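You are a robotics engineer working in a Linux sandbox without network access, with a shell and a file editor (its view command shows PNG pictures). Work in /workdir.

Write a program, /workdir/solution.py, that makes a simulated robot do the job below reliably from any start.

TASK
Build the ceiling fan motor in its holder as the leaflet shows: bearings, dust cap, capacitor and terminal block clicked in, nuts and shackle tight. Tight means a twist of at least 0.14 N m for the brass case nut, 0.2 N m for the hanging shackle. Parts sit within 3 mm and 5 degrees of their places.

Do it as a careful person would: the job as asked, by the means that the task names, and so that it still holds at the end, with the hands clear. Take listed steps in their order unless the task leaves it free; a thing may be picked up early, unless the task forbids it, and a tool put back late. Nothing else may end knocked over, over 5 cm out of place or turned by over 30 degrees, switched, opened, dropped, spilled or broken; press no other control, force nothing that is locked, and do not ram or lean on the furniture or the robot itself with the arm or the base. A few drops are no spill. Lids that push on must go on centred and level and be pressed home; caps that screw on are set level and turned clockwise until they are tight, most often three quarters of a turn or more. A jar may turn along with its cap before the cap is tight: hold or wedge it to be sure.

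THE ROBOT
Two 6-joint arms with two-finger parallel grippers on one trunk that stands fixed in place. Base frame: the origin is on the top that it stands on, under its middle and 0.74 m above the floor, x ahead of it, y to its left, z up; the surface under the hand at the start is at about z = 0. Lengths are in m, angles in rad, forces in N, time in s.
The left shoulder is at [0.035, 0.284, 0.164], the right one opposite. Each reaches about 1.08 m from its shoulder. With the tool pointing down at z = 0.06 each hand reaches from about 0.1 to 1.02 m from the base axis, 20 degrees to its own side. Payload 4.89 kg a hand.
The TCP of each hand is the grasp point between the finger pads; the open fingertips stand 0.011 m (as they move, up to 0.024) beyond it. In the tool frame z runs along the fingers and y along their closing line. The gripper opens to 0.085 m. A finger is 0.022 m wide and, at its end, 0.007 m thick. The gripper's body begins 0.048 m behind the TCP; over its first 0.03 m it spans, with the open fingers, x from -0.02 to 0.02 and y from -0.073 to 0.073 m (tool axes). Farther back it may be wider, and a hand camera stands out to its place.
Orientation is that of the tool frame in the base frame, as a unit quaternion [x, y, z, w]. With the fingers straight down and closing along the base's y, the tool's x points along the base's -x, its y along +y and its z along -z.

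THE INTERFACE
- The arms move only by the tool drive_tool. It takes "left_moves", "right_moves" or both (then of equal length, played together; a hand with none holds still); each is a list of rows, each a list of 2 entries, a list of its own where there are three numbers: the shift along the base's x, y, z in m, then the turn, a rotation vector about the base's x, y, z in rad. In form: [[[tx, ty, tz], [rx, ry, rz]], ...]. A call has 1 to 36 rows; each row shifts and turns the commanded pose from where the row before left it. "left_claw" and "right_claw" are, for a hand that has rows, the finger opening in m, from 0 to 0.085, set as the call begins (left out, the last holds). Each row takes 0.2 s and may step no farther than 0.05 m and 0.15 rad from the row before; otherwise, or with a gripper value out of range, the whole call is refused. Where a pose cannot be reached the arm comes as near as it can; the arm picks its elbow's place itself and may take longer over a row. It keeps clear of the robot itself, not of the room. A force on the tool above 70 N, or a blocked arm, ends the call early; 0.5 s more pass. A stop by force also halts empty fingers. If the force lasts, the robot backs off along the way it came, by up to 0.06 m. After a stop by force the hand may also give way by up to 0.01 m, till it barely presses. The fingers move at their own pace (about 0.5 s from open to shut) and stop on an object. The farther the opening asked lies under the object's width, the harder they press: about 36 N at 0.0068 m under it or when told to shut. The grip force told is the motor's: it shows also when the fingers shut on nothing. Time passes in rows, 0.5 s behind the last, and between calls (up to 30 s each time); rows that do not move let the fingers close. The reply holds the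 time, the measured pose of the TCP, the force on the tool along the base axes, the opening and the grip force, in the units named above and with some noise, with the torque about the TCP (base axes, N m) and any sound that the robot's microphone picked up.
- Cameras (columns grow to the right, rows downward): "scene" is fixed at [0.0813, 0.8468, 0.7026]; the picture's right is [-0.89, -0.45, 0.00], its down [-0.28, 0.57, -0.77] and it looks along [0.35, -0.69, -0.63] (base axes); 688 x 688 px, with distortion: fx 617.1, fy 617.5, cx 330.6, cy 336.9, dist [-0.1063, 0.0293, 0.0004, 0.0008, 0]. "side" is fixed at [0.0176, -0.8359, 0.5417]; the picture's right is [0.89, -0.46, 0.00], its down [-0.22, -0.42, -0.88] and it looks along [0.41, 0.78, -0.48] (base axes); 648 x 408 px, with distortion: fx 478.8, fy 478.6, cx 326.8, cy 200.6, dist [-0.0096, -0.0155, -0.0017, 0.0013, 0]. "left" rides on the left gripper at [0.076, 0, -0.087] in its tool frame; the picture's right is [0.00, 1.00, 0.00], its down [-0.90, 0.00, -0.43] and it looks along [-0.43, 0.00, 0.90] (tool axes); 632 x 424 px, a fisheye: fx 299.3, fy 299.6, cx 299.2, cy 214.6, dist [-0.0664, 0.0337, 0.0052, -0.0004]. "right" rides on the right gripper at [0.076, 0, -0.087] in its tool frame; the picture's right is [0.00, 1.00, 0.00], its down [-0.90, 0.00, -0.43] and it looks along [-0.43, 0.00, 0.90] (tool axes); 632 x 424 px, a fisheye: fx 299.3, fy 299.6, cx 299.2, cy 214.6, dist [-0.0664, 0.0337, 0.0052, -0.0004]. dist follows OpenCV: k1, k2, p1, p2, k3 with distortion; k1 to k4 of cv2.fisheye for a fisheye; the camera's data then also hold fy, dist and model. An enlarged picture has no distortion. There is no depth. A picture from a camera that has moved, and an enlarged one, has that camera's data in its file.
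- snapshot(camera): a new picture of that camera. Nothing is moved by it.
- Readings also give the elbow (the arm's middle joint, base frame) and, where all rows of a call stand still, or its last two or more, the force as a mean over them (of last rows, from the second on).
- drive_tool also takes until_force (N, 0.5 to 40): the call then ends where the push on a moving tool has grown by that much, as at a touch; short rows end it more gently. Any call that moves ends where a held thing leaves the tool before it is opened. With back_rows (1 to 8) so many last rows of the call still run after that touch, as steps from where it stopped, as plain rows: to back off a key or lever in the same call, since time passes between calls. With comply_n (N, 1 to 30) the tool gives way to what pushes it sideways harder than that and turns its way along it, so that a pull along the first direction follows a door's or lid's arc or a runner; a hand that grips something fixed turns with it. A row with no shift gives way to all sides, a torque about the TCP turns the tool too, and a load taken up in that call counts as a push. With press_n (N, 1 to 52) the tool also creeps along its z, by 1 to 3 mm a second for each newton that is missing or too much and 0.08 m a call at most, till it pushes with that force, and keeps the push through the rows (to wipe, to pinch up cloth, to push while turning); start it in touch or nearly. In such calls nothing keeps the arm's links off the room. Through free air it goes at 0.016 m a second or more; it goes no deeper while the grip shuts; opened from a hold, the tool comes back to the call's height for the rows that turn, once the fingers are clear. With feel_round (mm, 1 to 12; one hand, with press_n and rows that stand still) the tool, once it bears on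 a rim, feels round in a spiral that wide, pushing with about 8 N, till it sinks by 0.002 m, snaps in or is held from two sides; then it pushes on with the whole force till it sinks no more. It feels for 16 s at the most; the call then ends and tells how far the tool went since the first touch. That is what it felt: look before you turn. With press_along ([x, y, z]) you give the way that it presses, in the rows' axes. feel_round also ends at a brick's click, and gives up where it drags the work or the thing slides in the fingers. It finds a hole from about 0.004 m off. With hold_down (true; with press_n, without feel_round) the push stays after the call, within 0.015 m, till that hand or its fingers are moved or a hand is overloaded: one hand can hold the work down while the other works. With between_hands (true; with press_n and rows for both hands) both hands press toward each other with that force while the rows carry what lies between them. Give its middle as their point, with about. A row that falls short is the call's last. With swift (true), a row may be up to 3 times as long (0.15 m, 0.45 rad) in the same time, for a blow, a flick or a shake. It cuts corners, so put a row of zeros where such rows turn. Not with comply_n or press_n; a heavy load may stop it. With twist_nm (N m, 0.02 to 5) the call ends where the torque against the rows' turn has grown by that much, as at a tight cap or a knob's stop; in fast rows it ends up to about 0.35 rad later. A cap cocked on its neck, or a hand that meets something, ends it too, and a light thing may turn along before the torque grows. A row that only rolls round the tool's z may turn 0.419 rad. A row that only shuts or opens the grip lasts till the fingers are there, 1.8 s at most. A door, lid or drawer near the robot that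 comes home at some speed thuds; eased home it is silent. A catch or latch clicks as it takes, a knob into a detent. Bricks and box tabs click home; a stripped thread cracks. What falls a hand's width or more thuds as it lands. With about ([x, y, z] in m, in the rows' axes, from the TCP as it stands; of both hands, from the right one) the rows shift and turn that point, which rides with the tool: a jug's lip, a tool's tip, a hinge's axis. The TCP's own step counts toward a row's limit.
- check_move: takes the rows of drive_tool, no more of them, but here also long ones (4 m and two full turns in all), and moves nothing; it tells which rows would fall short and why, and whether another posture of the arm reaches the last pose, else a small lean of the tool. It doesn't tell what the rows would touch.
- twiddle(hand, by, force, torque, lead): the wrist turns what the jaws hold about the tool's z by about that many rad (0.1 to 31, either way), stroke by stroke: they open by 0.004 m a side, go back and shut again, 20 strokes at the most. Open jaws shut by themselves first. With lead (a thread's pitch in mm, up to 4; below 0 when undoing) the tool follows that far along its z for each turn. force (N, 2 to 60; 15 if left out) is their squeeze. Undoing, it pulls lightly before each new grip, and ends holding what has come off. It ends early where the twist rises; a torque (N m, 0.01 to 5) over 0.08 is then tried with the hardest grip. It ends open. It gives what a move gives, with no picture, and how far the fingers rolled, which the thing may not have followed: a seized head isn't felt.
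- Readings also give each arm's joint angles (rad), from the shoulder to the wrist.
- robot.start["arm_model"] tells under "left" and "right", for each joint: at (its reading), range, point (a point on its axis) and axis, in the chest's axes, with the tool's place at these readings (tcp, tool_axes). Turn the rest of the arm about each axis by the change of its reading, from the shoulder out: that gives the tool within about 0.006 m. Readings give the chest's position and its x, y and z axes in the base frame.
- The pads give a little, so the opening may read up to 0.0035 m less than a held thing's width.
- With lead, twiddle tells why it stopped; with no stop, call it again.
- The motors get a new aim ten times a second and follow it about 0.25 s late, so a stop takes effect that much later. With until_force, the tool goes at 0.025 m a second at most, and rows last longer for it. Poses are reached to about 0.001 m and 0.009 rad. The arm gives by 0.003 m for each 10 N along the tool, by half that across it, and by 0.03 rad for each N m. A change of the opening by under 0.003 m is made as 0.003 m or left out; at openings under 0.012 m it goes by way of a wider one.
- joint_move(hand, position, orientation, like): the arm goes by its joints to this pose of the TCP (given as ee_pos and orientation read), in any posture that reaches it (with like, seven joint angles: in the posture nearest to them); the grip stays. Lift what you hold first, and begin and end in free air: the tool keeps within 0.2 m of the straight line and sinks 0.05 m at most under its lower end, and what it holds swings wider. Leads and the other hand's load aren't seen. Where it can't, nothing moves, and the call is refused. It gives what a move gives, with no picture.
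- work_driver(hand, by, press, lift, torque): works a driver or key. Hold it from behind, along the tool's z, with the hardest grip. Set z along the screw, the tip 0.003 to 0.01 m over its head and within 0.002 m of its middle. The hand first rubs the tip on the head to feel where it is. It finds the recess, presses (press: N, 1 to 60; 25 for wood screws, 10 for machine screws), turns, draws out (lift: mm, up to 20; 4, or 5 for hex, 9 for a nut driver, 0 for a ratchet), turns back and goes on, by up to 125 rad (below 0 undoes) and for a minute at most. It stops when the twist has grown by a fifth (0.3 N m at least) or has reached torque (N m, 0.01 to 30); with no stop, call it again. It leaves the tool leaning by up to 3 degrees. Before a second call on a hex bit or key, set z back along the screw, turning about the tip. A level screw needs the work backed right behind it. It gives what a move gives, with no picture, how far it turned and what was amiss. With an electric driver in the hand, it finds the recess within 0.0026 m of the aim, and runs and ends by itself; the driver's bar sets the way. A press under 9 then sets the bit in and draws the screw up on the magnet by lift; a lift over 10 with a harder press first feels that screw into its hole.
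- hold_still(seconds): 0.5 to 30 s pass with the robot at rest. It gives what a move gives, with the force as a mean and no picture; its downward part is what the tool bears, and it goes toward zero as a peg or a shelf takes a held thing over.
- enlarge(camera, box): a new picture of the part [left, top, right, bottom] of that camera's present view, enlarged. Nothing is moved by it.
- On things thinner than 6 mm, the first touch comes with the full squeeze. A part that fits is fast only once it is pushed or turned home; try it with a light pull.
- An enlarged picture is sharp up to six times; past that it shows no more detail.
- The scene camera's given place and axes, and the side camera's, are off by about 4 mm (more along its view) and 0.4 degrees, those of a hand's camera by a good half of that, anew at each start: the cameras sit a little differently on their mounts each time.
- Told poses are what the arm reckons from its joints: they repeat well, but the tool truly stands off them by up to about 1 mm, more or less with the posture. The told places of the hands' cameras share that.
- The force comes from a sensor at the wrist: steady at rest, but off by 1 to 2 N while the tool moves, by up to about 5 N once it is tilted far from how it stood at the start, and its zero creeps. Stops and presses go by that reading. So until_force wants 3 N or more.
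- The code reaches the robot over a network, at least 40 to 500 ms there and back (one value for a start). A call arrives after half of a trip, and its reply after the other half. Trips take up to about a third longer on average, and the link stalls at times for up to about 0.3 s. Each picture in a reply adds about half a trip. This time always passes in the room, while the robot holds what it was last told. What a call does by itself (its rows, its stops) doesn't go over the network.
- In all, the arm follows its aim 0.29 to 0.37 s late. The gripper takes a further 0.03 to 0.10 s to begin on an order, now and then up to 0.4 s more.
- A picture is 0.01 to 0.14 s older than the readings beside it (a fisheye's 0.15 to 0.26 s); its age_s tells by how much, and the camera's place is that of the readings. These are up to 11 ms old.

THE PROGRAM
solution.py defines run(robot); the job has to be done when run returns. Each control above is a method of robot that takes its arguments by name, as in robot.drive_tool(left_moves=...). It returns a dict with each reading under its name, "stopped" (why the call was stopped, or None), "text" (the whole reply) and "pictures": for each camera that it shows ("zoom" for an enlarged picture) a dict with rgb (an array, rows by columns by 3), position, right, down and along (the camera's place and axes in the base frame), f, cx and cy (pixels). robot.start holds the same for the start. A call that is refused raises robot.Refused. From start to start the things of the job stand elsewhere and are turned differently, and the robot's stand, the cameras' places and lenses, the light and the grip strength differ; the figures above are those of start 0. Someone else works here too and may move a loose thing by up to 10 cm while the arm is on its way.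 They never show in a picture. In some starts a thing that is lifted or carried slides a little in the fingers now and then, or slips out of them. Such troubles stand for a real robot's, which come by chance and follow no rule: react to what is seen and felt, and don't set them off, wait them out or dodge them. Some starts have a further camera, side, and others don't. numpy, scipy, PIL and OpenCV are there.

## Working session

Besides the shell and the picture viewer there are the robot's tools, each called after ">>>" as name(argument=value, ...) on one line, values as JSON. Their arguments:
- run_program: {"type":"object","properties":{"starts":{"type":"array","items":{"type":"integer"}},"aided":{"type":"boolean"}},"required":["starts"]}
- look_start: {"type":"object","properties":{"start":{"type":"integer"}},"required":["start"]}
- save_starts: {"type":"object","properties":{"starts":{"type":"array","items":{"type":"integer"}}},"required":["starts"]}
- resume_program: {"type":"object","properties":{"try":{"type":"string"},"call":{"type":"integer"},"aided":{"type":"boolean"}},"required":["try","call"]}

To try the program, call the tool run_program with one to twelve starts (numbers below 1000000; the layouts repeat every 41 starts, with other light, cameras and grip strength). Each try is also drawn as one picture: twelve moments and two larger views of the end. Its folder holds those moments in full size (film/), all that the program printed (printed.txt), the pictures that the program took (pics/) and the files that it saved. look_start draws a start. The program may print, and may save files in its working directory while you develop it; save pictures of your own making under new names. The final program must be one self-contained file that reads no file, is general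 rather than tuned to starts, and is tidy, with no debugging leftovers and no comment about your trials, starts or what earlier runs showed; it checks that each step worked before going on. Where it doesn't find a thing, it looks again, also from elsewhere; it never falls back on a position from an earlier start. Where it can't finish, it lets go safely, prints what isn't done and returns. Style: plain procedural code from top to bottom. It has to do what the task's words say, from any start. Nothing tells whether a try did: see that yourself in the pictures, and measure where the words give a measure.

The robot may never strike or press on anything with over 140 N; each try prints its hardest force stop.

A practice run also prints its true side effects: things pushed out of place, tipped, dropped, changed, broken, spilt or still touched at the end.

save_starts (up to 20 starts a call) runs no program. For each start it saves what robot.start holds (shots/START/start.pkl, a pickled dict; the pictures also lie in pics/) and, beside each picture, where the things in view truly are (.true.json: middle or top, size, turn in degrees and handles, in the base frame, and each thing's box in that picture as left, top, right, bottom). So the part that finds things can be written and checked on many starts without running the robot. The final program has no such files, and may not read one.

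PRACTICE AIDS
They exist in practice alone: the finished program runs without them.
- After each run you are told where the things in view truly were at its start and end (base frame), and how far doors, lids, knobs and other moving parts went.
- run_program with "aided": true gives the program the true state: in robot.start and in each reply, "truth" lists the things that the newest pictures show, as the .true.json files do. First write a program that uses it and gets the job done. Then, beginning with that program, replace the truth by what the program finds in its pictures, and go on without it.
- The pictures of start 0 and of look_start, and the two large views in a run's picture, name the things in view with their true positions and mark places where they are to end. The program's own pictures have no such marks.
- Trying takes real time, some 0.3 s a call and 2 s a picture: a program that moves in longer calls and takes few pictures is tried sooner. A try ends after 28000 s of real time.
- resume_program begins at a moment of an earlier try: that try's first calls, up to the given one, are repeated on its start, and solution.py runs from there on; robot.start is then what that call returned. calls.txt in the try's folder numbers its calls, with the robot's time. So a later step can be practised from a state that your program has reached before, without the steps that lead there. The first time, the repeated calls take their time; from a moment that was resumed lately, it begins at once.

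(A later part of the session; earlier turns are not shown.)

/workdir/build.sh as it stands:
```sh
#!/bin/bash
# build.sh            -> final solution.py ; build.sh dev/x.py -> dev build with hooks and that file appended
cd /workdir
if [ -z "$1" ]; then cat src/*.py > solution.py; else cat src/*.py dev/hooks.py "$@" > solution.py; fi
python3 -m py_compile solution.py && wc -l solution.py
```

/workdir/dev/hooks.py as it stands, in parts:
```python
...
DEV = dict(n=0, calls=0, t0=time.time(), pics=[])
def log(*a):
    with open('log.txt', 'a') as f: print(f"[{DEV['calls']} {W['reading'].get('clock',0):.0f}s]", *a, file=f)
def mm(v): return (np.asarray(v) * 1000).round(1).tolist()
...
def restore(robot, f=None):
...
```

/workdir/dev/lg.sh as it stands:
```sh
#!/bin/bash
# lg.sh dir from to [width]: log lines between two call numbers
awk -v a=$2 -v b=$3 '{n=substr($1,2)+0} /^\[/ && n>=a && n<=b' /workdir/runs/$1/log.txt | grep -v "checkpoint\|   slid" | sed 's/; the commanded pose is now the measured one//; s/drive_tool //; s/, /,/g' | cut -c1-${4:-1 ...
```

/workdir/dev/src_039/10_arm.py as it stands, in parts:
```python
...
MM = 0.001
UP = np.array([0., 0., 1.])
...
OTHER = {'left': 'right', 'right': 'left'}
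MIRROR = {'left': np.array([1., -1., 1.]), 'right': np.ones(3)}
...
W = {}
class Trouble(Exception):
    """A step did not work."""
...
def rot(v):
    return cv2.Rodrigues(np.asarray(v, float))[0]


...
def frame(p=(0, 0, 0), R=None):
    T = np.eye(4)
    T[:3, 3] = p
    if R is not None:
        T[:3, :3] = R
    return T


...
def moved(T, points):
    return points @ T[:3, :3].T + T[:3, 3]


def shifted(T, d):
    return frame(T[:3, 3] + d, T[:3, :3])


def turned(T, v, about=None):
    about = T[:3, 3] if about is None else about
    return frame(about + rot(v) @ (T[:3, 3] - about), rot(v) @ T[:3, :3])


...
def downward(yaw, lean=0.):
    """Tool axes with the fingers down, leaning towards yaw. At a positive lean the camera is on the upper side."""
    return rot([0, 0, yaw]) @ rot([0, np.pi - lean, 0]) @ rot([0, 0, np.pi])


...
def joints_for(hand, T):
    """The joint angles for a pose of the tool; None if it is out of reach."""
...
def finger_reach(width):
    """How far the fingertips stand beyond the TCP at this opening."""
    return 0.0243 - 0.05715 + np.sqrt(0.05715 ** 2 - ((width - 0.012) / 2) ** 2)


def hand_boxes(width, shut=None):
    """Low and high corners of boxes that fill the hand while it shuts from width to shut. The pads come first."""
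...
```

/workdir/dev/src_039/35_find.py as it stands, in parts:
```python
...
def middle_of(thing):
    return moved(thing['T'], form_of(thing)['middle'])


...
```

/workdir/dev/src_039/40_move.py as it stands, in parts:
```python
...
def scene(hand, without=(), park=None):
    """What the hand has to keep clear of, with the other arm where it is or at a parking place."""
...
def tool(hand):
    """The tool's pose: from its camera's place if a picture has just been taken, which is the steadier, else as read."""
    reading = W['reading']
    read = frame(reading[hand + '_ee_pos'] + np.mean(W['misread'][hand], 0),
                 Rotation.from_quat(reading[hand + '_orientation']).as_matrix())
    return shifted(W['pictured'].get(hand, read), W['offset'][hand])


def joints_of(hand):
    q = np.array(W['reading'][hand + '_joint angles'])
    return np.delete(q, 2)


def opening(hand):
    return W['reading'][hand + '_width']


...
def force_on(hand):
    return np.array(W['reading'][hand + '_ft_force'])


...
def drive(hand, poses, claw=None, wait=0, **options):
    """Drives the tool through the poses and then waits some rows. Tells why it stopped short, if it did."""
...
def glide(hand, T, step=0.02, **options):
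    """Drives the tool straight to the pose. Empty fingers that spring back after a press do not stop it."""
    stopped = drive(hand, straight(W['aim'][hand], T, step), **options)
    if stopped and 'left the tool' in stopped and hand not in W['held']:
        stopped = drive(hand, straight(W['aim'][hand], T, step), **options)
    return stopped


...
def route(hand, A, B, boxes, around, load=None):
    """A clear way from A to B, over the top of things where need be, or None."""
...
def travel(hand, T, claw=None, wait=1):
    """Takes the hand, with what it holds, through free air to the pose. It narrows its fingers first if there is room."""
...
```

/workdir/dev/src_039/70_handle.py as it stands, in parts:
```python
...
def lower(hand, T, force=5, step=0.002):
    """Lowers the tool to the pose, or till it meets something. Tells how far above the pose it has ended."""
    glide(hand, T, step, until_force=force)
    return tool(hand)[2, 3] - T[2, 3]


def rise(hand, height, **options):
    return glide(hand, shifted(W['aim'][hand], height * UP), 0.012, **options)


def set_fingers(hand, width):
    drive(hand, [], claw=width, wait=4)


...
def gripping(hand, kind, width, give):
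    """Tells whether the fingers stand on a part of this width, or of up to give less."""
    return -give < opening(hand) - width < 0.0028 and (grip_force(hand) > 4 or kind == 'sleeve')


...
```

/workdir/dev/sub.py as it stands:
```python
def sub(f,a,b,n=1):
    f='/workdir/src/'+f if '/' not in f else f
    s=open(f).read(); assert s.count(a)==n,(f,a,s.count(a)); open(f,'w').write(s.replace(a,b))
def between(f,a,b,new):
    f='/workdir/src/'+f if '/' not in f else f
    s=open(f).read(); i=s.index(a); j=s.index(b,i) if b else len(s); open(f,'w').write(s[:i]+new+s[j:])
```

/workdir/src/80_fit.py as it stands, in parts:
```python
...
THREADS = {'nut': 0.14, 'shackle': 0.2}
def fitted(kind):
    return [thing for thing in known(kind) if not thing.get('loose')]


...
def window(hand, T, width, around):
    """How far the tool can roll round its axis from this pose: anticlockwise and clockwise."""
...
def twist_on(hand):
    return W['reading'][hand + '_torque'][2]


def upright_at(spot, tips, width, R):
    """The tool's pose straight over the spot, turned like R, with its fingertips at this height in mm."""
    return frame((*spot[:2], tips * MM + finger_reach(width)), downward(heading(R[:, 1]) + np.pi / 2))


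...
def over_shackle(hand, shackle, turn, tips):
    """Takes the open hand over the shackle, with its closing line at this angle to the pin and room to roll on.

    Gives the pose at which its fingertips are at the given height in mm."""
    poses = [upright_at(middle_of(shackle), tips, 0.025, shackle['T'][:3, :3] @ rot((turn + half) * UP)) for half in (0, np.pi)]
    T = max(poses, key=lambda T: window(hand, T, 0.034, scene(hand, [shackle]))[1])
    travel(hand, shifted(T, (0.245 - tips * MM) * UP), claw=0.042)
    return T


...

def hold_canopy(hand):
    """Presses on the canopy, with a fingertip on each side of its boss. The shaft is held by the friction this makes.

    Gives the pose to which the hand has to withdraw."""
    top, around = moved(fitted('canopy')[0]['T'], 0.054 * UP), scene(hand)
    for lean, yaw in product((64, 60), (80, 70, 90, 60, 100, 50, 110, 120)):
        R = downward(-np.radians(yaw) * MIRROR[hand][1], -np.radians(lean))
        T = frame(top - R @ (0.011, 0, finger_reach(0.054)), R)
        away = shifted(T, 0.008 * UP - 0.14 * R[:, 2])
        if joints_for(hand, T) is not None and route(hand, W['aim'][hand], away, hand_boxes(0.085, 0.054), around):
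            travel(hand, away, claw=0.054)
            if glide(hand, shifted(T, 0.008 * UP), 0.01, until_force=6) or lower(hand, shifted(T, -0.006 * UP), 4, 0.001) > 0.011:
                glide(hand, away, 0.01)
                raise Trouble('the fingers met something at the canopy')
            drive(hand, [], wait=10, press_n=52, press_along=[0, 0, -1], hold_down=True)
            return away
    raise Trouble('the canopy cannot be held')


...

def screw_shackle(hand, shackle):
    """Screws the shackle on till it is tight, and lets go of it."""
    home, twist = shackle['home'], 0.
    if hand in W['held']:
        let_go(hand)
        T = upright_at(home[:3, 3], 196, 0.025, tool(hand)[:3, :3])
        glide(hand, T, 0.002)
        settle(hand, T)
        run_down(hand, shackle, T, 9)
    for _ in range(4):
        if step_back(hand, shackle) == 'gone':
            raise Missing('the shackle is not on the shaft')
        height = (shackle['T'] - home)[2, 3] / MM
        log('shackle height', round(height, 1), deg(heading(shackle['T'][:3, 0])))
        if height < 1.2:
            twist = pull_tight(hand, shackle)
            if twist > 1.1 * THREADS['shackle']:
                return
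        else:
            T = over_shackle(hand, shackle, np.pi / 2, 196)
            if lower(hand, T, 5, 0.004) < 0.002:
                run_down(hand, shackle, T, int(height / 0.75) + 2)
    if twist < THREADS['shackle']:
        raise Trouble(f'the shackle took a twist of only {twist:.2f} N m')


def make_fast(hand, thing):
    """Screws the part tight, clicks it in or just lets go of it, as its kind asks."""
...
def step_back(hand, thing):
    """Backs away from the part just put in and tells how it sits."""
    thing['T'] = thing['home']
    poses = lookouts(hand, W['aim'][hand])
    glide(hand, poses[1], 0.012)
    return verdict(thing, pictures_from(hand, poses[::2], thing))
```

```bash
cd /workdir && cut -c1-330 runs/044_start15/log.txt | tail -42; echo; cut -c1-330 runs/045_start15/log.txt | head -20
```

```text
[911 2377s] stroke 2.8 26.9 [-0.9 -0.1  0.2]
[912 2380s] stroke -0.3 42.0 [-1.2 -0.1 -0.1]
[917 2384s] sight shackle p211 0.6 [0.1, 0.0, 0.1] [-0.0, 0.1, 27.2]
[917 2384s] shackle height 0.1 147.2
[922 2409s]    drive_tool {'press_n': 52, 'press_along': [0, 0, -1], 'hold_down': True} -> ['heard: pop'] [367.1, -104.7, 165.3] F [-7.9, 3.0, 54.6] M [-0.77, 0.14, 0.7] w 0.0553
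[925 2414s] cheeks 27.2 [-0.9, -0.1, -0.0] [0.1 0.3 0.2] [-7.7  2.6 54.7]
[926 2417s]    drive_tool {'press_n': 48} -> [] [366.2, -119.0, 232.3] F [-5.6, -2.3, 47.8] M [-0.14, 0.11, -0.01] w 0.0269
[927 2418s] twist 0.075 26.9 [0.6, 0.5, -3.2] [-5.7 -1.6 48.4] [-5.2  2.  53.9]
[928 2420s] twist 0.065 26.9 [0.6, 0.6, -3.3] [-5.7 -1.7 48.3] [-5.5  2.  53.9]
[929 2421s] twist 0.075 26.9 [0.7, 0.7, -3.3] [-5.6 -1.6 48.6] [-5.2  2.  54. ]
[930 2422s] twist 0.085 26.9 [0.7, 0.8, -3.3] [-6.  -1.9 48.3] [-5.1  2.1 53.8]
[931 2423s] twist 0.095 26.9 [0.7, 0.6, -3.4] [-5.  -0.9 45.8] [-5.2  1.3 53.9]
[932 2424s] twist 0.105 26.9 [0.8, 0.7, -3.4] [-5.3 -1.3 46.1] [-5.2  1.7 54.1]
[933 2425s] twist 0.105 26.9 [0.8, 0.7, -3.5] [-4.9 -1.  45.5] [-4.9  2.3 54.1]
[934 2426s] twist 0.135 26.9 [0.8, 0.5, -3.5] [-5.2 -1.1 46.2] [-5.2  1.7 54.1]
[935 2427s] twist 0.135 26.9 [0.8, 0.8, -3.5] [-5.  -1.8 45.9] [-6.   2.7 51.7]
[936 2428s] twist 0.155 26.9 [0.7, 0.6, -3.6] [-5.1 -1.2 46. ] [-6.2  2.5 52. ]
[937 2430s] twist 0.155 26.9 [0.8, 0.7, -3.6] [-4.8 -1.7 45.6] [-6.6  2.8 52. ]
[938 2431s] twist 0.205 26.9 [0.9, 0.4, -3.6] [-4.5 -1.3 45. ] [-5.7  3.  52.3]
[939 2433s]    drive_tool {'press_n': 2} -> [] [365.8, -119.9, 232.0] F [0.2, 1.7, 1.1] M [0.08, -0.34, 0.05] w 0.0269
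[942 2437s]    drive_tool {} -> ['stopped in row 2 (left hand): the held thing left the tool; the commanded pose is now the measured one'] [367.3, -105.8, 166.9] F [-4.5, 2.1, 2.7] M [-0.1, -0.34, 0.71] w 0.0541
[949 2445s] sight shackle p213 0.67 [0.3, 0.4, -1.1] [-0.1, -0.1, -55.0]
[949 2445s] shackle height -1.1 65.1
[954 2461s]    drive_tool {'press_n': 52, 'press_along': [0, 0, -1], 'hold_down': True} -> [] [367.3, -106.6, 164.8] F [-8.5, 0.7, 50.7] M [-0.66, 0.19, 0.75] w 0.06
[957 2467s] cheeks 27.2 [-0.4, 0.3, 0.1] [ 1.8 -1.2  1.6] [-10.4   4.1  52. ]
[958 2469s]    drive_tool {'press_n': 48} -> [] [366.7, -117.7, 232.1] F [-3.5, -3.3, 47.4] M [-0.02, 0.05, -0.04] w 0.0272
[959 2471s] twist 0.19 27.2 [0.9, 1.1, -2.3] [-2.6 -2.1 47.2] [-7.5  5.2 51.1]
[960 2472s] twist 0.2 27.2 [1.0, 1.4, -2.4] [-2.9 -4.2 47.6] [-7.6  6.8 51.4]
[961 2473s] twist 0.22 27.2 [1.1, 1.1, -2.4] [-2.3 -3.  47.6] [-7.3  5.7 51. ]
[962 2474s] twist 0.25 26.9 [1.3, 0.9, -2.5] [-3.1 -4.2 47.7] [-6.8  5.7 51.2]
[963 2475s] twist 0.29 26.9 [1.2, 0.8, -2.5] [-3.4 -3.7 47.9] [-7.3  5.3 51.4]
[964 2476s] twist 0.27 26.9 [1.3, 0.7, -2.5] [-2.8 -4.3 47.3] [-7.6  5.8 51.1]
[965 2477s] twist 0.33 26.9 [1.6, 0.3, -2.6] [-3.  -3.7 47.2] [-7.1  5.5 50.9]
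[966 2478s] twist 0.34 26.9 [1.3, 0.4, -2.6] [-1.3 -4.3 47.2] [-7.5  6.  50.8]
[967 2480s] twist 0.35 26.9 [1.4, 0.4, -2.6] [-1.1 -4.4 46.9] [-8.   6.1 50.9]
[968 2481s] twist 0.36 26.9 [1.4, 0.3, -2.7] [-0.8 -4.8 46.9] [-7.9  6.5 50.5]
[969 2482s] twist 0.37 26.9 [1.9, -0.1, -2.9] [-3.6 -5.7 48. ] [-6.6  6.1 51.5]
[970 2483s] twist 0.42 26.9 [1.9, -0.1, -2.9] [-3.  -6.9 47.5] [-7.4  6.3 50.7]
[971 2485s]    drive_tool {'press_n': 2} -> [] [366.3, -119.9, 231.9] F [2.5, -2.7, 1.1] M [-0.01, -0.25, 0.19] w 0.0269
[974 2490s]    drive_tool {} -> ['stopped in row 2 (left hand): the held thing left the tool; the commanded pose is now the measured one'] [367.7, -106.2, 166.6] F [-5.5, 2.0, 0.1] M [-0.15, -0.29, 0.75] w 0.0544
[981 2497s] sight shackle p215 0.68 [0.6, -0.3, -0.1] [0.1, 0.2, 44.1]
[981 2497s] verdict home

[901 2359s]    drive_tool {'press_n': 52, 'press_along': [0, 0, -1], 'hold_down': True} -> ['heard: pop'] [369.7, -132.1, 166.1] F [-6.8, 0.0, 51.7] M [0.69, 0.38, -0.21] w 0.0553
[901 2359s] pressed R [370.2, -132.4, 165.9] [-6.8, 0.0, 51.7] [0.69, 0.38, -0.21] 55.3 L [221.8, 816.5, 366.4] [1.0, -0.2, 1.0] [0.05, 0.15, 0.0] 85.2
[902 2361s]    drive_tool {} -> ['stopped in row 2 (right hand): the held thing left the tool; the commanded pose is now the measured one'] [367.6, -131.7, 172.9] F [-2.6, -0.6, -0.7] M [0.14, -0.12, -0.26] w 0.0559
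[904 2364s] POP True
[908 2378s] hover canopy p211 [0.58 0.58] here [0.1, -0.7, 0.3] [-0.1, -0.3, -0.1] best [0.2, -0.8, 0.3]
[910 2384s] gripped [-0.2, -0.5, 0.0] width 29.2 29.6 31.8 [-1.   0.8  1.3]
[921 2410s] sight capacitor p212 0.78 [-0.6, 1.0, -1.0] [0.1, -1.0, -0.6]
[921 2410s] capacitor home
[922 2412s] press pose [1.5, np.float32(-1.1), 1.5, np.float32(-2.0), 1.5, 1.5, np.float32(-2.0), np.float32(-1.3), np.float32(-2.0)] 0.0 1.5
[926 2422s] press touch -1.1
[927 2425s]    drive_tool {'press_n': 42, 'press_along': [0, 0, -1]} -> [] [351.2, -142.2, 157.4] F [-5.6, 0.7, 41.7] M [0.35, 0.37, 0.1] w 0.0148
[927 2425s] pressed [0.1, -2.1, -2.2]
[930 2430s] height after press -1.1 False
[936 2443s] sight terminal block p214 0.72 [1.4, -0.2, -1.6] [1.1, 1.5, -2.3]
[936 2443s] terminal block home
[937 2445s] press pose [np.float32(-2.0), np.float32(-0.6), np.float32(-2.0), 1.5, np.float32(-2.0), np.float32(-2.0), 1.5, np.float32(-2.0), np.float32(-2.0)] 0.0 1.5
[941 2454s] press touch -0.0
[942 2456s]    drive_tool {'press_n': 42, 'press_along': [0, 0, -1]} -> [] [383.4, -92.6, 136.8] F [-6.4, -1.8, 42.5] M [-0.46, 0.25, -0.13] w 0.0015
[942 2456s] pressed [1.4, 0.8, -1.6]
[945 2460s] height after press -0.4 False
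```

```bash
cd /workdir && cut -c1-260 runs/043_start15/log.txt | tail -75; for s in 8 10 17; do grep checkpoint runs/039_start$s/log.txt | tail -1; done
```

```text
[891 2323s] open R [368.1, -118.1, 221.3] [-1.1, -0.2, 0.1] [0.01, -0.13, 0.01] 34.3 L [481.0, 498.0, 366.1] [1.0, -1.1, 1.0] [0.18, 0.16, -0.01]
[894 2327s] regripped R [366.7, -119.2, 220.7] [-0.5, -0.7, 0.4] [0.08, -0.07, -0.01] 24.0 L [481.0, 498.0, 366.1] [0.8, -0.9, 0.9] [0.15, 0.12, -0.01]
[895 2329s] stroke 0 R [367.1, -119.9, 220.7] [-2.2, -1.7, -0.4] [-0.05, -0.12, 0.02] 26.4 L [481.0, 498.0, 366.1] [1.0, -0.9, 1.1] [0.14, 0.16, 0.0]
[898 2337s] stroke 1 R [366.9, -119.7, 220.3] [-1.8, -2.3, -0.2] [0.02, -0.07, 0.02] 26.4 L [481.0, 498.0, 366.1] [0.9, -0.7, 0.9] [0.12, 0.15, -0.01]
[901 2344s] stroke 2 R [367.0, -119.8, 220.3] [-1.4, -2.0, -0.5] [-0.05, -0.02, 0.01] 26.0 L [481.0, 498.0, 366.1] [0.8, -0.9, 0.7] [0.14, 0.12, -0.01]
[904 2351s] stroke 3 R [366.8, -119.2, 220.6] [-1.0, -0.7, 0.0] [0.02, -0.07, 0.02] 26.4 L [481.0, 498.0, 366.1] [1.0, -0.9, 0.9] [0.14, 0.15, -0.02]
[907 2358s] stroke 4 R [367.0, -119.4, 220.2] [-1.1, -0.7, -0.1] [0.04, -0.08, 0.0] 26.9 L [481.0, 498.0, 366.1] [0.8, -0.9, 1.0] [0.14, 0.14, -0.01]
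[910 2365s] stroke 5 R [366.9, -119.2, 220.6] [-1.0, -0.3, -0.6] [0.0, -0.06, 0.0] 27.2 L [481.0, 498.0, 366.1] [0.9, -0.7, 0.9] [0.11, 0.13, -0.02]
[913 2373s] stroke 6 R [366.8, -119.4, 220.5] [-1.1, -0.5, -0.7] [0.0, -0.07, 0.0] 26.9 L [481.0, 498.0, 366.1] [1.2, -0.8, 0.7] [0.11, 0.16, -0.01]
[916 2380s] stroke 7 R [366.9, -119.2, 220.2] [-1.1, -0.4, -0.2] [0.0, -0.08, 0.01] 26.9 L [481.0, 498.0, 366.1] [0.9, -1.0, 1.0] [0.16, 0.14, -0.01]
[919 2387s]    drive_tool {'right_claw': 0.0265} -> ['stopped in row 11 (right hand): the held thing left the tool; the commanded pose is now the measured one'] [366.1, -118.8, 221.2] F [-1.1, 0.0, 0.2] M [-0.02, -0.08, 0.05] w 0.0252
[919 2387s] stroke 8 R [366.6, -119.1, 221.0] [-1.1, 0.0, 0.2] [-0.02, -0.08, 0.05] 25.2 L [481.0, 498.0, 366.1] [0.9, -0.8, 1.1] [0.13, 0.14, 0.0]
[923 2393s] gripped R [366.6, -119.0, 221.2] [0.4, 0.1, 1.6] [0.01, -0.13, -0.02] 24.0 L [481.0, 498.0, 366.1] [1.4, -1.1, 1.0] [0.17, 0.21, 0.0]
[924 2394s] free -0.34 R [366.9, -119.2, 221.2] [-0.3, 0.3, 2.5] [-0.02, -0.1, 0.05] 24.0 L [481.0, 498.0, 366.1] [0.8, -0.8, 1.1] [0.13, 0.13, -0.01]
[925 2395s] free -0.24 R [367.0, -119.1, 221.2] [-0.5, 0.2, 2.4] [-0.02, -0.11, 0.04] 24.0 L [481.0, 498.0, 366.2] [1.0, -1.0, 1.1] [0.16, 0.16, 0.0]
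[926 2396s] free -0.14 R [367.1, -119.1, 221.2] [-0.6, 0.4, 2.5] [-0.07, -0.12, 0.03] 24.0 L [481.0, 498.0, 366.2] [1.0, -0.7, 1.0] [0.12, 0.15, -0.01]
[927 2399s]    drive_tool {'press_n': 40} -> [] [367.3, -118.2, 206.3] F [-0.1, 0.5, 23.5] M [0.22, -0.33, -0.02] w 0.024
[927 2399s] right pressed R [367.8, -118.5, 206.1] [-0.1, 0.5, 23.5] [0.22, -0.33, -0.02] 24.0 L [480.9, 498.1, 366.2] [1.3, -1.2, 1.1] [0.18, 0.2, 0.01]
[928 2400s] right40 -0.04 R [367.8, -118.3, 206.1] [-0.5, -1.1, 23.2] [0.09, -0.24, 0.07] 24.0 L [480.9, 498.0, 366.2] [1.0, -0.9, 1.1] [0.15, 0.16, 0.0]
[929 2401s] right40 0.05 R [367.9, -118.4, 206.1] [-0.2, -1.2, 23.5] [0.09, -0.21, 0.07] 24.0 L [480.9, 498.0, 366.2] [1.0, -0.7, 0.8] [0.12, 0.14, 0.01]
[930 2402s] right40 0.15 R [368.1, -118.8, 206.1] [0.0, -1.9, 23.1] [-0.14, -0.13, 0.07] 24.0 L [480.9, 498.0, 366.2] [1.1, -0.8, 1.1] [0.13, 0.16, 0.0]
[931 2403s] right40 0.25 R [368.0, -119.0, 206.1] [0.2, -1.7, 22.7] [0.02, -0.4, 0.07] 24.0 L [480.9, 498.0, 366.2] [1.1, -0.9, 0.9] [0.14, 0.16, -0.01]
[932 2404s] right40 0.35 R [368.1, -119.2, 206.0] [-0.7, -4.0, 23.6] [-0.05, -0.43, 0.09] 24.0 L [480.9, 498.0, 366.3] [0.9, -0.9, 1.3] [0.14, 0.13, -0.01]
[936 2422s] above R [365.8, -120.6, 211.0] [-1.1, -0.2, -0.5] [0.01, -0.12, -0.02] 32.5 L [368.0, -106.3, 175.5] [-4.9, 2.4, 0.8] [-0.09, -0.24, 0.66]
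[937 2425s] canopy touch 64 80 -0.2
[938 2427s]    drive_tool {'press_n': 30, 'press_along': [0, 0, -1], 'hold_down': True} -> [] [367.3, -105.9, 166.0] F [-5.8, 0.9, 28.2] M [-0.46, -0.04, 0.69] w 0.0553
[938 2427s] left 30 R [365.8, -120.5, 211.1] [-1.2, -0.2, -0.5] [0.01, -0.13, -0.03] 32.5 L [368.0, -106.0, 166.3] [-5.8, 0.9, 28.2] [-0.46, -0.04, 0.69]
[939 2430s] gripped R [365.7, -120.5, 211.2] [-1.5, 0.1, -0.4] [0.06, -0.11, -0.04] 24.0 L [367.9, -105.8, 166.6] [-7.2, 3.9, 30.6] [-0.5, 0.07, 0.72]
[940 2431s] left30 0.45 R [365.4, -120.3, 211.2] [-1.1, -0.2, -0.9] [0.01, -0.13, 0.04] 24.0 L [367.9, -105.9, 166.6] [-6.8, 3.1, 31.0] [-0.48, 0.06, 0.66]
[941 2432s] left30 0.55 R [365.8, -120.3, 211.1] [-3.1, 0.4, -0.3] [0.02, -0.06, 0.07] 24.0 L [368.2, -106.0, 166.6] [-5.6, 2.7, 31.1] [-0.44, 0.09, 0.67]
[942 2433s] left30 0.65 R [365.5, -120.3, 211.1] [-2.0, 0.8, -0.5] [0.18, -0.22, 0.03] 24.0 L [368.0, -106.0, 166.5] [-6.4, 3.4, 31.0] [-0.46, 0.03, 0.68]
[943 2434s] left30 0.75 R [366.1, -119.9, 210.9] [-2.8, 1.0, -0.5] [0.3, -0.09, 0.09] 24.0 L [368.2, -105.8, 166.5] [-5.1, 2.8, 31.3] [-0.43, 0.09, 0.65]
[944 2435s] left30 0.85 R [365.6, -120.3, 210.9] [-1.0, 2.2, -0.2] [0.34, -0.19, 0.12] 24.0 L [367.9, -106.1, 166.5] [-6.3, 2.1, 30.6] [-0.52, 0.04, 0.62]
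[945 2438s]    drive_tool {'press_n': 50, 'press_along': [0, 0, -1], 'hold_down': True} -> [] [367.2, -105.8, 165.9] F [-7.6, 2.4, 49.5] M [-0.7, 0.15, 0.78] w 0.0532
[945 2438s] left 50 R [365.6, -120.3, 210.9] [-0.9, 2.3, -0.3] [0.34, -0.18, 0.02] 24.0 L [367.9, -105.9, 166.2] [-7.6, 2.4, 49.5] [-0.7, 0.15, 0.78]
[946 2439s] left50 0.95 R [365.7, -120.2, 210.8] [-1.4, 2.1, -0.2] [0.37, -0.21, 0.11] 24.0 L [367.9, -106.0, 166.1] [-6.9, 2.5, 49.5] [-0.71, 0.18, 0.67]
[947 2440s] left50 1.05 R [365.7, -120.2, 210.8] [-1.4, 2.2, -0.5] [0.37, -0.15, 0.11] 24.0 L [367.9, -106.0, 166.1] [-7.3, 2.3, 48.8] [-0.73, 0.18, 0.68]
[948 2441s] left50 1.15 R [365.2, -120.1, 210.9] [-0.6, 1.9, -0.5] [0.36, -0.19, 0.12] 24.0 L [367.8, -105.9, 166.1] [-7.7, 2.9, 49.2] [-0.71, 0.17, 0.66]
[949 2442s] left50 1.25 R [365.2, -120.3, 210.9] [-0.1, 2.5, -0.4] [0.38, -0.16, 0.15] 24.0 L [367.8, -106.1, 166.1] [-7.5, 2.3, 49.2] [-0.74, 0.17, 0.61]
[950 2443s] left50 1.35 R [365.5, -120.1, 210.9] [-1.0, 2.1, -0.4] [0.35, -0.17, 0.13] 24.0 L [367.9, -106.0, 166.0] [-7.7, 2.7, 49.2] [-0.75, 0.16, 0.67]
[951 2444s] left50 1.44 R [365.3, -120.3, 210.9] [-0.7, 2.9, -0.3] [0.31, -0.25, 0.15] 24.0 L [367.8, -106.1, 166.0] [-8.0, 2.4, 49.2] [-0.75, 0.14, 0.66]
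[953 2447s]    drive_tool {'press_n': 35} -> [] [366.2, -119.7, 206.5] F [-4.4, 0.3, 34.0] M [0.12, -0.16, 0.03] w 0.0236
[953 2447s] right pressed R [366.7, -120.0, 206.3] [-4.4, 0.3, 34.0] [0.12, -0.16, 0.03] 23.6 L [368.5, -105.6, 166.0] [-6.1, 2.0, 49.2] [-0.67, 0.26, 0.71]
[954 2448s] both 1.55 R [366.7, -119.8, 206.2] [-4.4, -0.4, 34.0] [0.09, -0.13, 0.18] 23.6 L [368.5, -105.6, 165.9] [-5.9, 2.0, 48.9] [-0.65, 0.25, 0.59]
[955 2449s] both 1.65 R [366.7, -119.8, 206.2] [-4.5, -0.8, 34.1] [0.14, -0.16, 0.17] 23.6 L [368.5, -105.6, 165.9] [-6.2, 2.6, 49.1] [-0.63, 0.25, 0.6]
[956 2450s] both 1.75 R [366.7, -119.8, 206.2] [-4.4, -0.7, 34.1] [0.14, -0.12, 0.22] 23.6 L [368.4, -105.6, 165.9] [-6.5, 2.7, 48.7] [-0.67, 0.23, 0.59]
[957 2452s] both 1.84 R [366.7, -120.1, 206.2] [-3.7, -0.2, 33.9] [-0.1, -0.05, 0.2] 23.6 L [368.4, -105.8, 165.9] [-6.4, 1.9, 48.9] [-0.65, 0.23, 0.59]
[958 2453s] both 1.94 R [366.7, -119.9, 206.1] [-4.3, -0.4, 34.1] [0.07, -0.1, 0.22] 23.6 L [368.4, -105.6, 165.8] [-6.5, 2.3, 48.6] [-0.63, 0.24, 0.57]
[959 2454s] both 2.04 R [366.7, -119.9, 206.1] [-4.1, -0.1, 33.5] [0.1, -0.12, 0.22] 23.6 L [368.4, -105.7, 165.8] [-6.6, 2.5, 48.2] [-0.67, 0.24, 0.56]
[900 2330s] == checkpoint shackle real 4579s cpu 259s
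[1076 3324s] == checkpoint shackle real 5152s cpu 288s
[906 2339s] == checkpoint shackle real 4616s cpu 252s
```

```bash
cd /workdir && cat > /tmp/ed1.py <<'EOF'
exec(open('/workdir/dev/sub.py').read())
between('80_fit.py', 'def hold_canopy(hand):', 'def screw_shackle(', '''def bear_down(hand, zero, forces, **options):
    """Presses down with each of the forces in turn, giving way to what pushes the tool sideways."""
    for force in forces:
        aside = np.clip((force_on(hand) - zero) * 0.15, -1.2, 1.2) * (MM, MM, 0)
        drive(hand, [shifted(W['aim'][hand], aside)], wait=7, press_n=force, press_along=[0, 0, -1], **options)


def reach_canopy(hand):
    """Sets a fingertip on the canopy at each side of its boss. Gives the pose to withdraw to and the force's zero."""
    top, around = moved(fitted('canopy')[0]['T'], 0.054 * UP), scene(hand)
    for lean, yaw in product((64, 60), (80, 70, 90, 60, 100, 50, 110, 120)):
        R = downward(-np.radians(yaw) * MIRROR[hand][1], -np.radians(lean))
        T = frame(top - R @ (0.011, 0, finger_reach(0.054)), R)
        away = shifted(T, 0.008 * UP - 0.14 * R[:, 2])
        if joints_for(hand, T) is not None and route(hand, W['aim'][hand], away, hand_boxes(0.085, 0.054), around):
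            travel(hand, away, claw=0.054)
            stopped, zero = glide(hand, shifted(T, 0.008 * UP), 0.01, until_force=6, wait=3), force_on(hand)
            if stopped or lower(hand, shifted(T, -0.006 * UP), 4, 0.001) > 0.011:
                glide(hand, away, 0.01)
                raise Trouble('the fingers met something at the canopy')
            return away, zero
    raise Trouble('the canopy cannot be held')


def wind_up(hand, room):
    """Turns the gripped shackle in small steps till it is well tight or the shaft slips. Tells the twist it takes."""
    zero, twists = twist_on(hand), [0.] * 3
    while len(twists) - 3 < room / 0.12 - 1 and np.mean(twists[-3:]) < 1.4 * THREADS['shackle']:
        drive(hand, [turned(W['aim'][hand], -angle * UP) for angle in (0.06, 0.12)])
        twists.append(twist_on(hand) - zero)
        log('twist', round(twists[-1], 3), mm(opening(hand)), mm(tool(hand)[:3, 3]), force_on(hand), force_on(OTHER[hand]))
    return max(np.convolve(twists, np.ones(3) / 3))


def pull_tight(hand, shackle, hold):
    """Turns the shackle by its cheeks, while both hands press so that friction holds the shaft. Tells the twist.

    hold: the force on the canopy. It is raised by steps and kept low, lest a part that has clicked in comes out."""
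    (T, room), other = over_shackle(hand, shackle, 0, shackle['T'][2, 3] / MM + 48.5), OTHER[hand]
    (away, other_zero), twist = reach_canopy(other), 0.
    try:
        lower(hand, T, 5, 0.004)
        drive(hand, [], wait=3)
        zero = force_on(hand)
        set_fingers(hand, 0.)
        log('cheeks', mm(opening(hand)), mm(tool(hand)[:3, 3] - T[:3, 3]), zero, force_on(hand), other_zero, force_on(other), room)
        if gripping(hand, 'shackle', 0.0264, 0.002):
            bear_down(other, other_zero, (12, 22, hold), hold_down=True)
            bear_down(hand, zero, (15, 30, 46, 46))
            twist = wind_up(hand, room)
            DEV.get('more', lambda *a: 0)(hand, other, other_zero)
            bear_down(hand, zero, (20, 2))
    finally:
        set_fingers(hand, 0.042)
        rise(hand, 0.04)
        rise(other, 0.02)
        glide(other, away)
    return twist


''')
sub('80_fit.py', '''    Gives the pose at which its fingertips are at the given height in mm."""
    poses = [upright_at(middle_of(shackle), tips, 0.025, shackle['T'][:3, :3] @ rot((turn + half) * UP)) for half in (0, np.pi)]
    T = max(poses, key=lambda T: window(hand, T, 0.034, scene(hand, [shackle]))[1])
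    travel(hand, shifted(T, (0.245 - tips * MM) * UP), claw=0.042)
    return T
''', '''    Gives the pose at which its fingertips are at the given height in mm, and that room."""
    poses = [upright_at(middle_of(shackle), tips, 0.025, shackle['T'][:3, :3] @ rot((turn + half) * UP)) for half in (0, np.pi)]
    T, room = max([(T, window(hand, T, 0.034, scene(hand, [shackle]))[1]) for T in poses], key=lambda item: item[1])
    travel(hand, shifted(T, (0.245 - tips * MM) * UP), claw=0.042)
    return T, room
''')
sub('80_fit.py', '''    for _ in range(4):
        if step_back(hand, shackle) == 'gone':''', '''    for hold in (28, 32, 36, 40):
        if step_back(hand, shackle) == 'gone':''')
sub('80_fit.py', '''            twist = pull_tight(hand, shackle)
            if twist > 1.1 * THREADS['shackle']:''', '''            twist = max(twist, pull_tight(hand, shackle, hold))
            if twist > 1.2 * THREADS['shackle']:''')
sub('80_fit.py', "T = over_shackle(hand, shackle, np.pi / 2, 196)\n", "T = over_shackle(hand, shackle, np.pi / 2, 196)[0]\n")
EOF
python3 /tmp/ed1.py && cat > dev/e33.py <<'EOF'
def more(hand, other, oz):
    log('--- more')
    z = DEV['tz'] = None
    def steps(n):
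        for _ in range(n):
            if abs(joints_of(hand)[5]) > 2.8: break
            drive(hand, [turned(W['aim'][hand], -angle * UP) for angle in (0.06, 0.12)])
            log('raw twist', twist_on(hand), round(joints_of(hand)[5], 2), force_on(hand), force_on(other))
    steps(6)
    for f in (36, 42, 47, 52):
        bear_down(other, oz, (f,), hold_down=True); steps(2)
DEV['more'] = more
def run(robot):
    try:
        restore(robot)
        thing = W['held']['right']
        make_fast('right', thing)
        log('verdict', step_back('right', thing))
    except Exception:
        log('FATAL', traceback.format_exc())
EOF
./build.sh dev/e33.py
```

```text
2444 solution.py
```

>>> resume_program(try="039_start15", call=890)

```text
start 15: the program ran to its end; ended at 2493 s after 87 calls; force stops 0; side effects: none; picture: runs/046_start15/film.png
truly, at the start (base frame, m): bright rotor ring middle [0.391, 0.263, 0.01], turned 93.0 degrees; rewound stator middle [0.461, -0.311, 0.082], turned -86.0 degrees; brass spacer middle [0.414, -0.561, 0.007], turned -86.0 degrees; small copper-brown cover middle [0.431, 0.071, 0.019], turned -88.0 degrees; case washer middle [0.438, -0.409, 0.021], turned -90.0 degrees; case washer middle [0.438, -0.455, 0.021], turned -90.0 degrees; case washer middle [0.438, -0.501, 0.021], turned -90.0 degrees; blue carrier plate middle [0.243, 0.142, 0.014], turned -40.0 degrees; black rubber sleeve middle [0.562, -0.42, 0.014], turned -84.0 degrees; copper-brown canopy middle [0.214, 0.021, 0.034], turned 0.0 degrees; red-sealed bearing middle [0.2, -0.154, 0.005], turned -56.0 degrees; brass case nut middle [0.207, -0.157, 0.02], turned -170.0 degrees; brass case nut middle [0.507, -0.201, 0.01], turned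 -87.0 degrees; brass case nut middle [0.218, -0.207, 0.01], turned 82.0 degrees; blue-sealed bearing middle [0.133, -0.301, 0.006], turned 175.0 degrees; steel dust cap middle [0.26, -0.399, 0.006], turned 8.0 degrees
truly, at the end (base frame, m): small copper-brown cover middle [0.366, -0.12, 0.063], turned 149.0 degrees; case washer middle [0.439, -0.121, 0.05], turned -145.0 degrees; case washer middle [0.329, -0.182, 0.05], turned 49.0 degrees; case washer middle [0.331, -0.056, 0.05], turned 128.0 degrees; copper-brown canopy middle [0.366, -0.12, 0.128], turned -131.0 degrees; brass case nut middle [0.439, -0.121, 0.065], turned 33.0 degrees; brass case nut middle [0.33, -0.056, 0.065], turned -175.0 degrees; brass case nut middle [0.328, -0.183, 0.065], turned -47.0 degrees; steel dust cap middle [0.366, -0.12, 0.082], turned -37.0 degrees; hanging shackle middle [0.366, -0.12, 0.189], turned -59.0 degrees; small motor housing middle [0.366, -0.12, 0.038], turned -91.0 degrees; motor leaflet middle [0.629, -0.12, 0.133], turned -90.0 degrees; stator rest middle [0.461, -0.311, 0.008], turned -86.0 degrees; silver centre cap middle [0.365, 0.365, 0.006], turned -90.0 degrees; motor parts board middle [0.435, -0.455, 0.012], turned -90.0 degrees
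```

```bash
cd /workdir && dev/lg.sh 046_start15 912 2000 230
```

```text
[912 2380s] stroke -0.3 42.0 [-1.2 -0.5 -0.2]
[917 2384s] sight shackle p211 0.61 [-0.0,-0.0,0.2] [-0.1,-0.2,26.5]
[917 2384s] shackle height 0.2 146.6
[924 2412s] cheeks 26.9 [0.2,0.1,0.3] [-0.5 -0.2  0.4] [-1.2 -0.7  2.8] [-5.3  2.5  0.9] [-5.5  2.2  1.4] 4.899999999999999
[925 2414s]    {'press_n': 12,'press_along': [0,0,-1],'hold_down': True} -> [] [367.2,-105.6,166.4] F [-5.5,1.6,12.2] M [-0.22,-0.18,0.71] w 0.0544
[926 2417s]    {'press_n': 22,'press_along': [0,0,-1],'hold_down': True} -> [] [367.5,-105.7,166.1] F [-5.9,1.0,20.5] M [-0.37,-0.18,0.72] w 0.0547
[927 2420s]    {'press_n': 28,'press_along': [0,0,-1],'hold_down': True} -> [] [367.4,-105.5,166.3] F [-6.0,4.0,26.7] M [-0.44,-0.16,0.71] w 0.0532
[928 2422s]    {'press_n': 15,'press_along': [0,0,-1]} -> [] [366.1,-119.2,235.8] F [-2.8,-1.9,15.7] M [-0.03,0.03,0.0] w 0.0269
[929 2424s]    {'press_n': 30,'press_along': [0,0,-1]} -> [] [365.9,-119.3,234.6] F [-2.1,-1.9,27.7] M [0.03,-0.07,-0.02] w 0.0269
[930 2426s]    {'press_n': 46,'press_along': [0,0,-1]} -> [] [366.3,-119.5,232.2] F [-5.1,-2.4,46.0] M [-0.15,0.13,-0.02] w 0.0269
[931 2429s]    {'press_n': 46,'press_along': [0,0,-1]} -> [] [366.1,-119.4,232.2] F [-2.9,-2.7,46.1] M [-0.17,0.1,-0.02] w 0.0269
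[932 2430s] twist 0.07 26.9 [366.5,-119.8,231.9] [-2.7 -2.5 46. ] [-5.9  4.  27.2]
[933 2431s] twist 0.08 26.9 [366.7,-119.8,231.9] [-4.5 -2.3 46.4] [-5.3  3.6 27. ]
[934 2432s] twist 0.09 26.9 [366.5,-119.8,231.9] [-2.5 -2.3 45.6] [-5.6  3.5 26.9]
[935 2433s] twist 0.11 26.9 [366.5,-119.8,231.8] [-2.6 -2.5 45.5] [-5.6  3.9 27.1]
[936 2434s] twist 0.11 26.9 [366.5,-119.8,231.8] [-2.6 -2.3 46.4] [-6.1  3.9 27. ]
[937 2436s] twist 0.14 26.9 [366.6,-119.9,231.7] [-3.4 -1.8 43.7] [-5.6  3.1 26.9]
[938 2437s] twist 0.14 26.9 [366.5,-120.0,231.7] [-2.2 -2.4 43.5] [-6.1  4.2 26.9]
[939 2438s] twist 0.17 26.9 [366.5,-120.0,231.7] [-1.5 -2.1 43.4] [-6.1  3.7 26.9]
[940 2439s] twist 0.18 26.9 [366.4,-120.0,231.6] [-1.6 -2.  43.2] [-6.3  3.6 26.6]
[941 2440s] twist 0.21 26.9 [366.5,-120.0,231.6] [-1.7 -2.  43.1] [-6.2  4.1 26.6]
[942 2441s] twist 0.21 26.9 [366.8,-120.0,231.6] [-4.1 -2.  43.9] [-6.   3.9 26.5]
[943 2442s] twist 0.23 26.9 [366.7,-120.0,231.5] [-3.9 -2.6 43.5] [-5.   4.7 27. ]
[944 2444s] twist 0.26 26.9 [366.7,-120.1,231.5] [-3.6 -2.2 43.7] [-5.2  4.5 26.9]
[945 2445s] twist 0.26 26.9 [366.6,-120.1,231.5] [-3.6 -3.2 43.6] [-5.4  4.2 26.6]
[946 2446s] twist 0.29 26.9 [366.6,-119.7,231.8] [-4.  -2.5 43.6] [-5.8  4.9 26.6]
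[947 2447s] twist 0.29 26.9 [366.4,-119.8,231.8] [-1.9 -2.9 43.6] [-6.2  5.  26.5]
[947 2447s] --- more
[948 2448s] raw twist 0.29 -0.07 [-2.4 -3.  42.8] [-5.9  4.9 26.7]
[949 2449s] raw twist 0.32 0.05 [-2.6 -2.7 43.2] [-6.   5.3 26.5]
[950 2450s] raw twist 0.34 0.17 [-3.1 -2.9 43.3] [-6.   4.7 26.2]
[951 2452s] raw twist 0.39 0.29 [-3.4 -2.7 42.9] [-5.9  4.4 26.5]
[952 2453s] raw twist 0.37 0.41 [-1.9 -3.  43.3] [-6.1  4.4 26. ]
[953 2454s] raw twist 0.38 0.53 [-1.9 -2.6 43. ] [-6.   4.6 25.9]
[954 2456s]    {'press_n': 36,'press_along': [0,0,-1],'hold_down': True} -> [] [366.6,-105.4,165.5] F [-6.9,0.8,36.9] M [-0.66,-0.07,0.68] w 0.0541
[955 2457s] raw twist 0.35 0.65 [-2.4 -1.8 43.2] [-6.7  1.5 35.5]
[956 2459s] raw twist 0.08 0.78 [-2.4 -4.4 43.7] [-7.5  7.2 37.3]
[957 2461s]    {'press_n': 42,'press_along': [0,0,-1],'hold_down': True} -> [] [366.7,-104.6,165.5] F [-7.3,0.5,42.8] M [-0.74,0.08,0.65] w 0.0532
[958 2462s] raw twist 0.41 0.89 [-2.  -2.1 43.4] [-9.8  2.2 40.3]
[959 2463s] raw twist 0.4 1.02 [-1.8 -2.4 42.9] [-9.4  2.2 39.7]
[960 2466s]    {'press_n': 47,'press_along': [0,0,-1],'hold_down': True} -> [] [366.2,-104.7,165.3] F [-7.7,2.9,47.8] M [-0.81,-0.08,0.66] w 0.0541
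[961 2468s] raw twist 0.14 1.14 [-2.5 -2.7 43.3] [-7.   3.7 46.6]
[962 2469s] raw twist 0.45 1.25 [-1.4 -2.6 43. ] [-8.5  4.4 46.8]
[963 2471s]    {'press_n': 52,'press_along': [0,0,-1],'hold_down': True} -> [] [365.7,-104.4,165.2] F [-7.5,3.4,50.7] M [-0.81,-0.15,0.56] w 0.0529
[964 2473s]    {} -> ['heard: pop'] [366.1,-119.6,231.7] F [-2.5,-1.0,42.6] M [-0.33,0.06,0.46] w 0.0269
[964 2473s] raw twist 0.46 1.37 [-2.5 -1.  42.6] [-5.6  1.6 53.6]
[965 2475s] raw twist -0.09 1.49 [-4.6  0.6 43.2] [-4.5  0.2 50.5]
[966 2478s]    {'press_n': 20,'press_along': [0,0,-1]} -> [] [365.1,-120.0,231.5] F [0.0,0.1,20.9] M [-0.06,-0.02,0.05] w 0.0269
[967 2480s]    {'press_n': 2,'press_along': [0,0,-1]} -> [] [364.4,-120.1,231.6] F [2.5,0.3,3.7] M [0.01,-0.18,0.05] w 0.0269
[970 2485s]    {} -> ['stopped in row 2 (left hand): the held thing left the tool'] [365.7,-105.3,166.8] F [-5.2,2.5,1.1] M [-0.14,-0.28,0.71] w 0.0536
[977 2493s] sight shackle p213 0.64 [0.7,-0.6,-1.3] [0.3,0.1,0.9]
[977 2493s] verdict home
```

```bash
cd /workdir
cat dev/t31.py dev/truth.py; grep -h "survey lacks" runs/039_*/log.txt runs/036_*/log.txt; for d in runs/039_* runs/036_*; do echo $d $(ls $d/p0*.pkl 2>/dev/null | wc -l) $(ls $d/state_*survey* 2>/dev/null); done
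```

```text
exec(open('/workdir/dev/lib.py').read())
import resource
s=int(sys.argv[1]); d=f'/workdir/runs/039_start{s}'; st=state(d,'survey'); n=st['n']
pics=[lp(d,i) for i in range(n-7,n+1)]
W['bench']=st['W']['bench']; W['things']=W['things'][:2]
print('rss0',resource.getrusage(0).ru_maxrss//1024); t0=time.time()
_g=guesses
def guesses(kind,pics,things):
    out=_g(kind,pics,things)
    if 'bearing' in kind:
        c=[np.array(t['centre']) for t in truth(s) if NAMES.get(t['name'])==kind][0]
        masks=[open_view(p,things,True) for p in pics]
        print(kind,'true',mm(c),'spots',[mm(x) for x in likely_spots(kind,pics,masks)][:5],'guesses',[(round(g['score'],2),mm(middle_of(g))) for g in sorted(out,key=lambda g:-g['score'])[:3]])
        print([(p['name'],np.round(project(p,c)),m[tuple((project(p,c)[::-1]//4).astype(int))]) for p,m in zip(pics,masks) if in_view(p,c)])
    return out
add_found(PARTS,pics)
print([(t['kind'],round(t.get('score',0),2)) for t in W['things']])
print('rss',resource.getrusage(0).ru_maxrss//1024,'layers MB',sum(v.nbytes for p in pics for v in p['layers'].values())>>20,time.time()-t0)
import json,glob,pickle
def truth(s):
    T={}
    for f in glob.glob(f'/workdir/shots/{s}/pics/*.true.json'):
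        for t in json.load(open(f))['things']:
            T[(t['name'],tuple(t['centre']))]=t
    return list(T.values())
[50 175s] survey lacks ['red bearing', 'blue bearing']
[50 132s] survey lacks []
[50 152s] survey lacks []
[50 129s] survey lacks []
[50 120s] survey lacks []
[52 120s] survey lacks ['nut']
[50 154s] survey lacks ['blue bearing']
[50 126s] survey lacks []
[50 117s] survey lacks []
[50 122s] survey lacks []
[50 122s] survey lacks []
[52 135s] survey lacks []
[50 121s] survey lacks []
[50 137s] survey lacks []
[50 123s] survey lacks []
[50 117s] survey lacks []
runs/039_start10 99 runs/039_start10/state_0050_survey.pkl
runs/039_start11 22 runs/039_start11/state_0050_survey.pkl
runs/039_start13 22
runs/039_start14 22
runs/039_start15 99 runs/039_start15/state_0050_survey.pkl
runs/039_start16 99 runs/039_start16/state_0050_survey.pkl
runs/039_start17 99 runs/039_start17/state_0050_survey.pkl
runs/039_start4 22 runs/039_start4/state_0052_survey.pkl
runs/039_start5 99 runs/039_start5/state_0050_survey.pkl
runs/039_start6 22 runs/039_start6/state_0050_survey.pkl
runs/039_start8 99 runs/039_start8/state_0050_survey.pkl
runs/039_start9 24 runs/039_start9/state_0050_survey.pkl
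runs/036_start1 99 runs/036_start1/state_0050_survey.pkl
runs/036_start10 33
runs/036_start11 99 runs/036_start11/state_0052_survey.pkl
runs/036_start12 99 runs/036_start12/state_0050_survey.pkl
runs/036_start2 99 runs/036_start2/state_0050_survey.pkl
runs/036_start3 99 runs/036_start3/state_0050_survey.pkl
runs/036_start4 33
runs/036_start5 33
runs/036_start6 33
runs/036_start7 99 runs/036_start7/state_0050_survey.pkl
runs/036_start8 36
runs/036_start9 18
```

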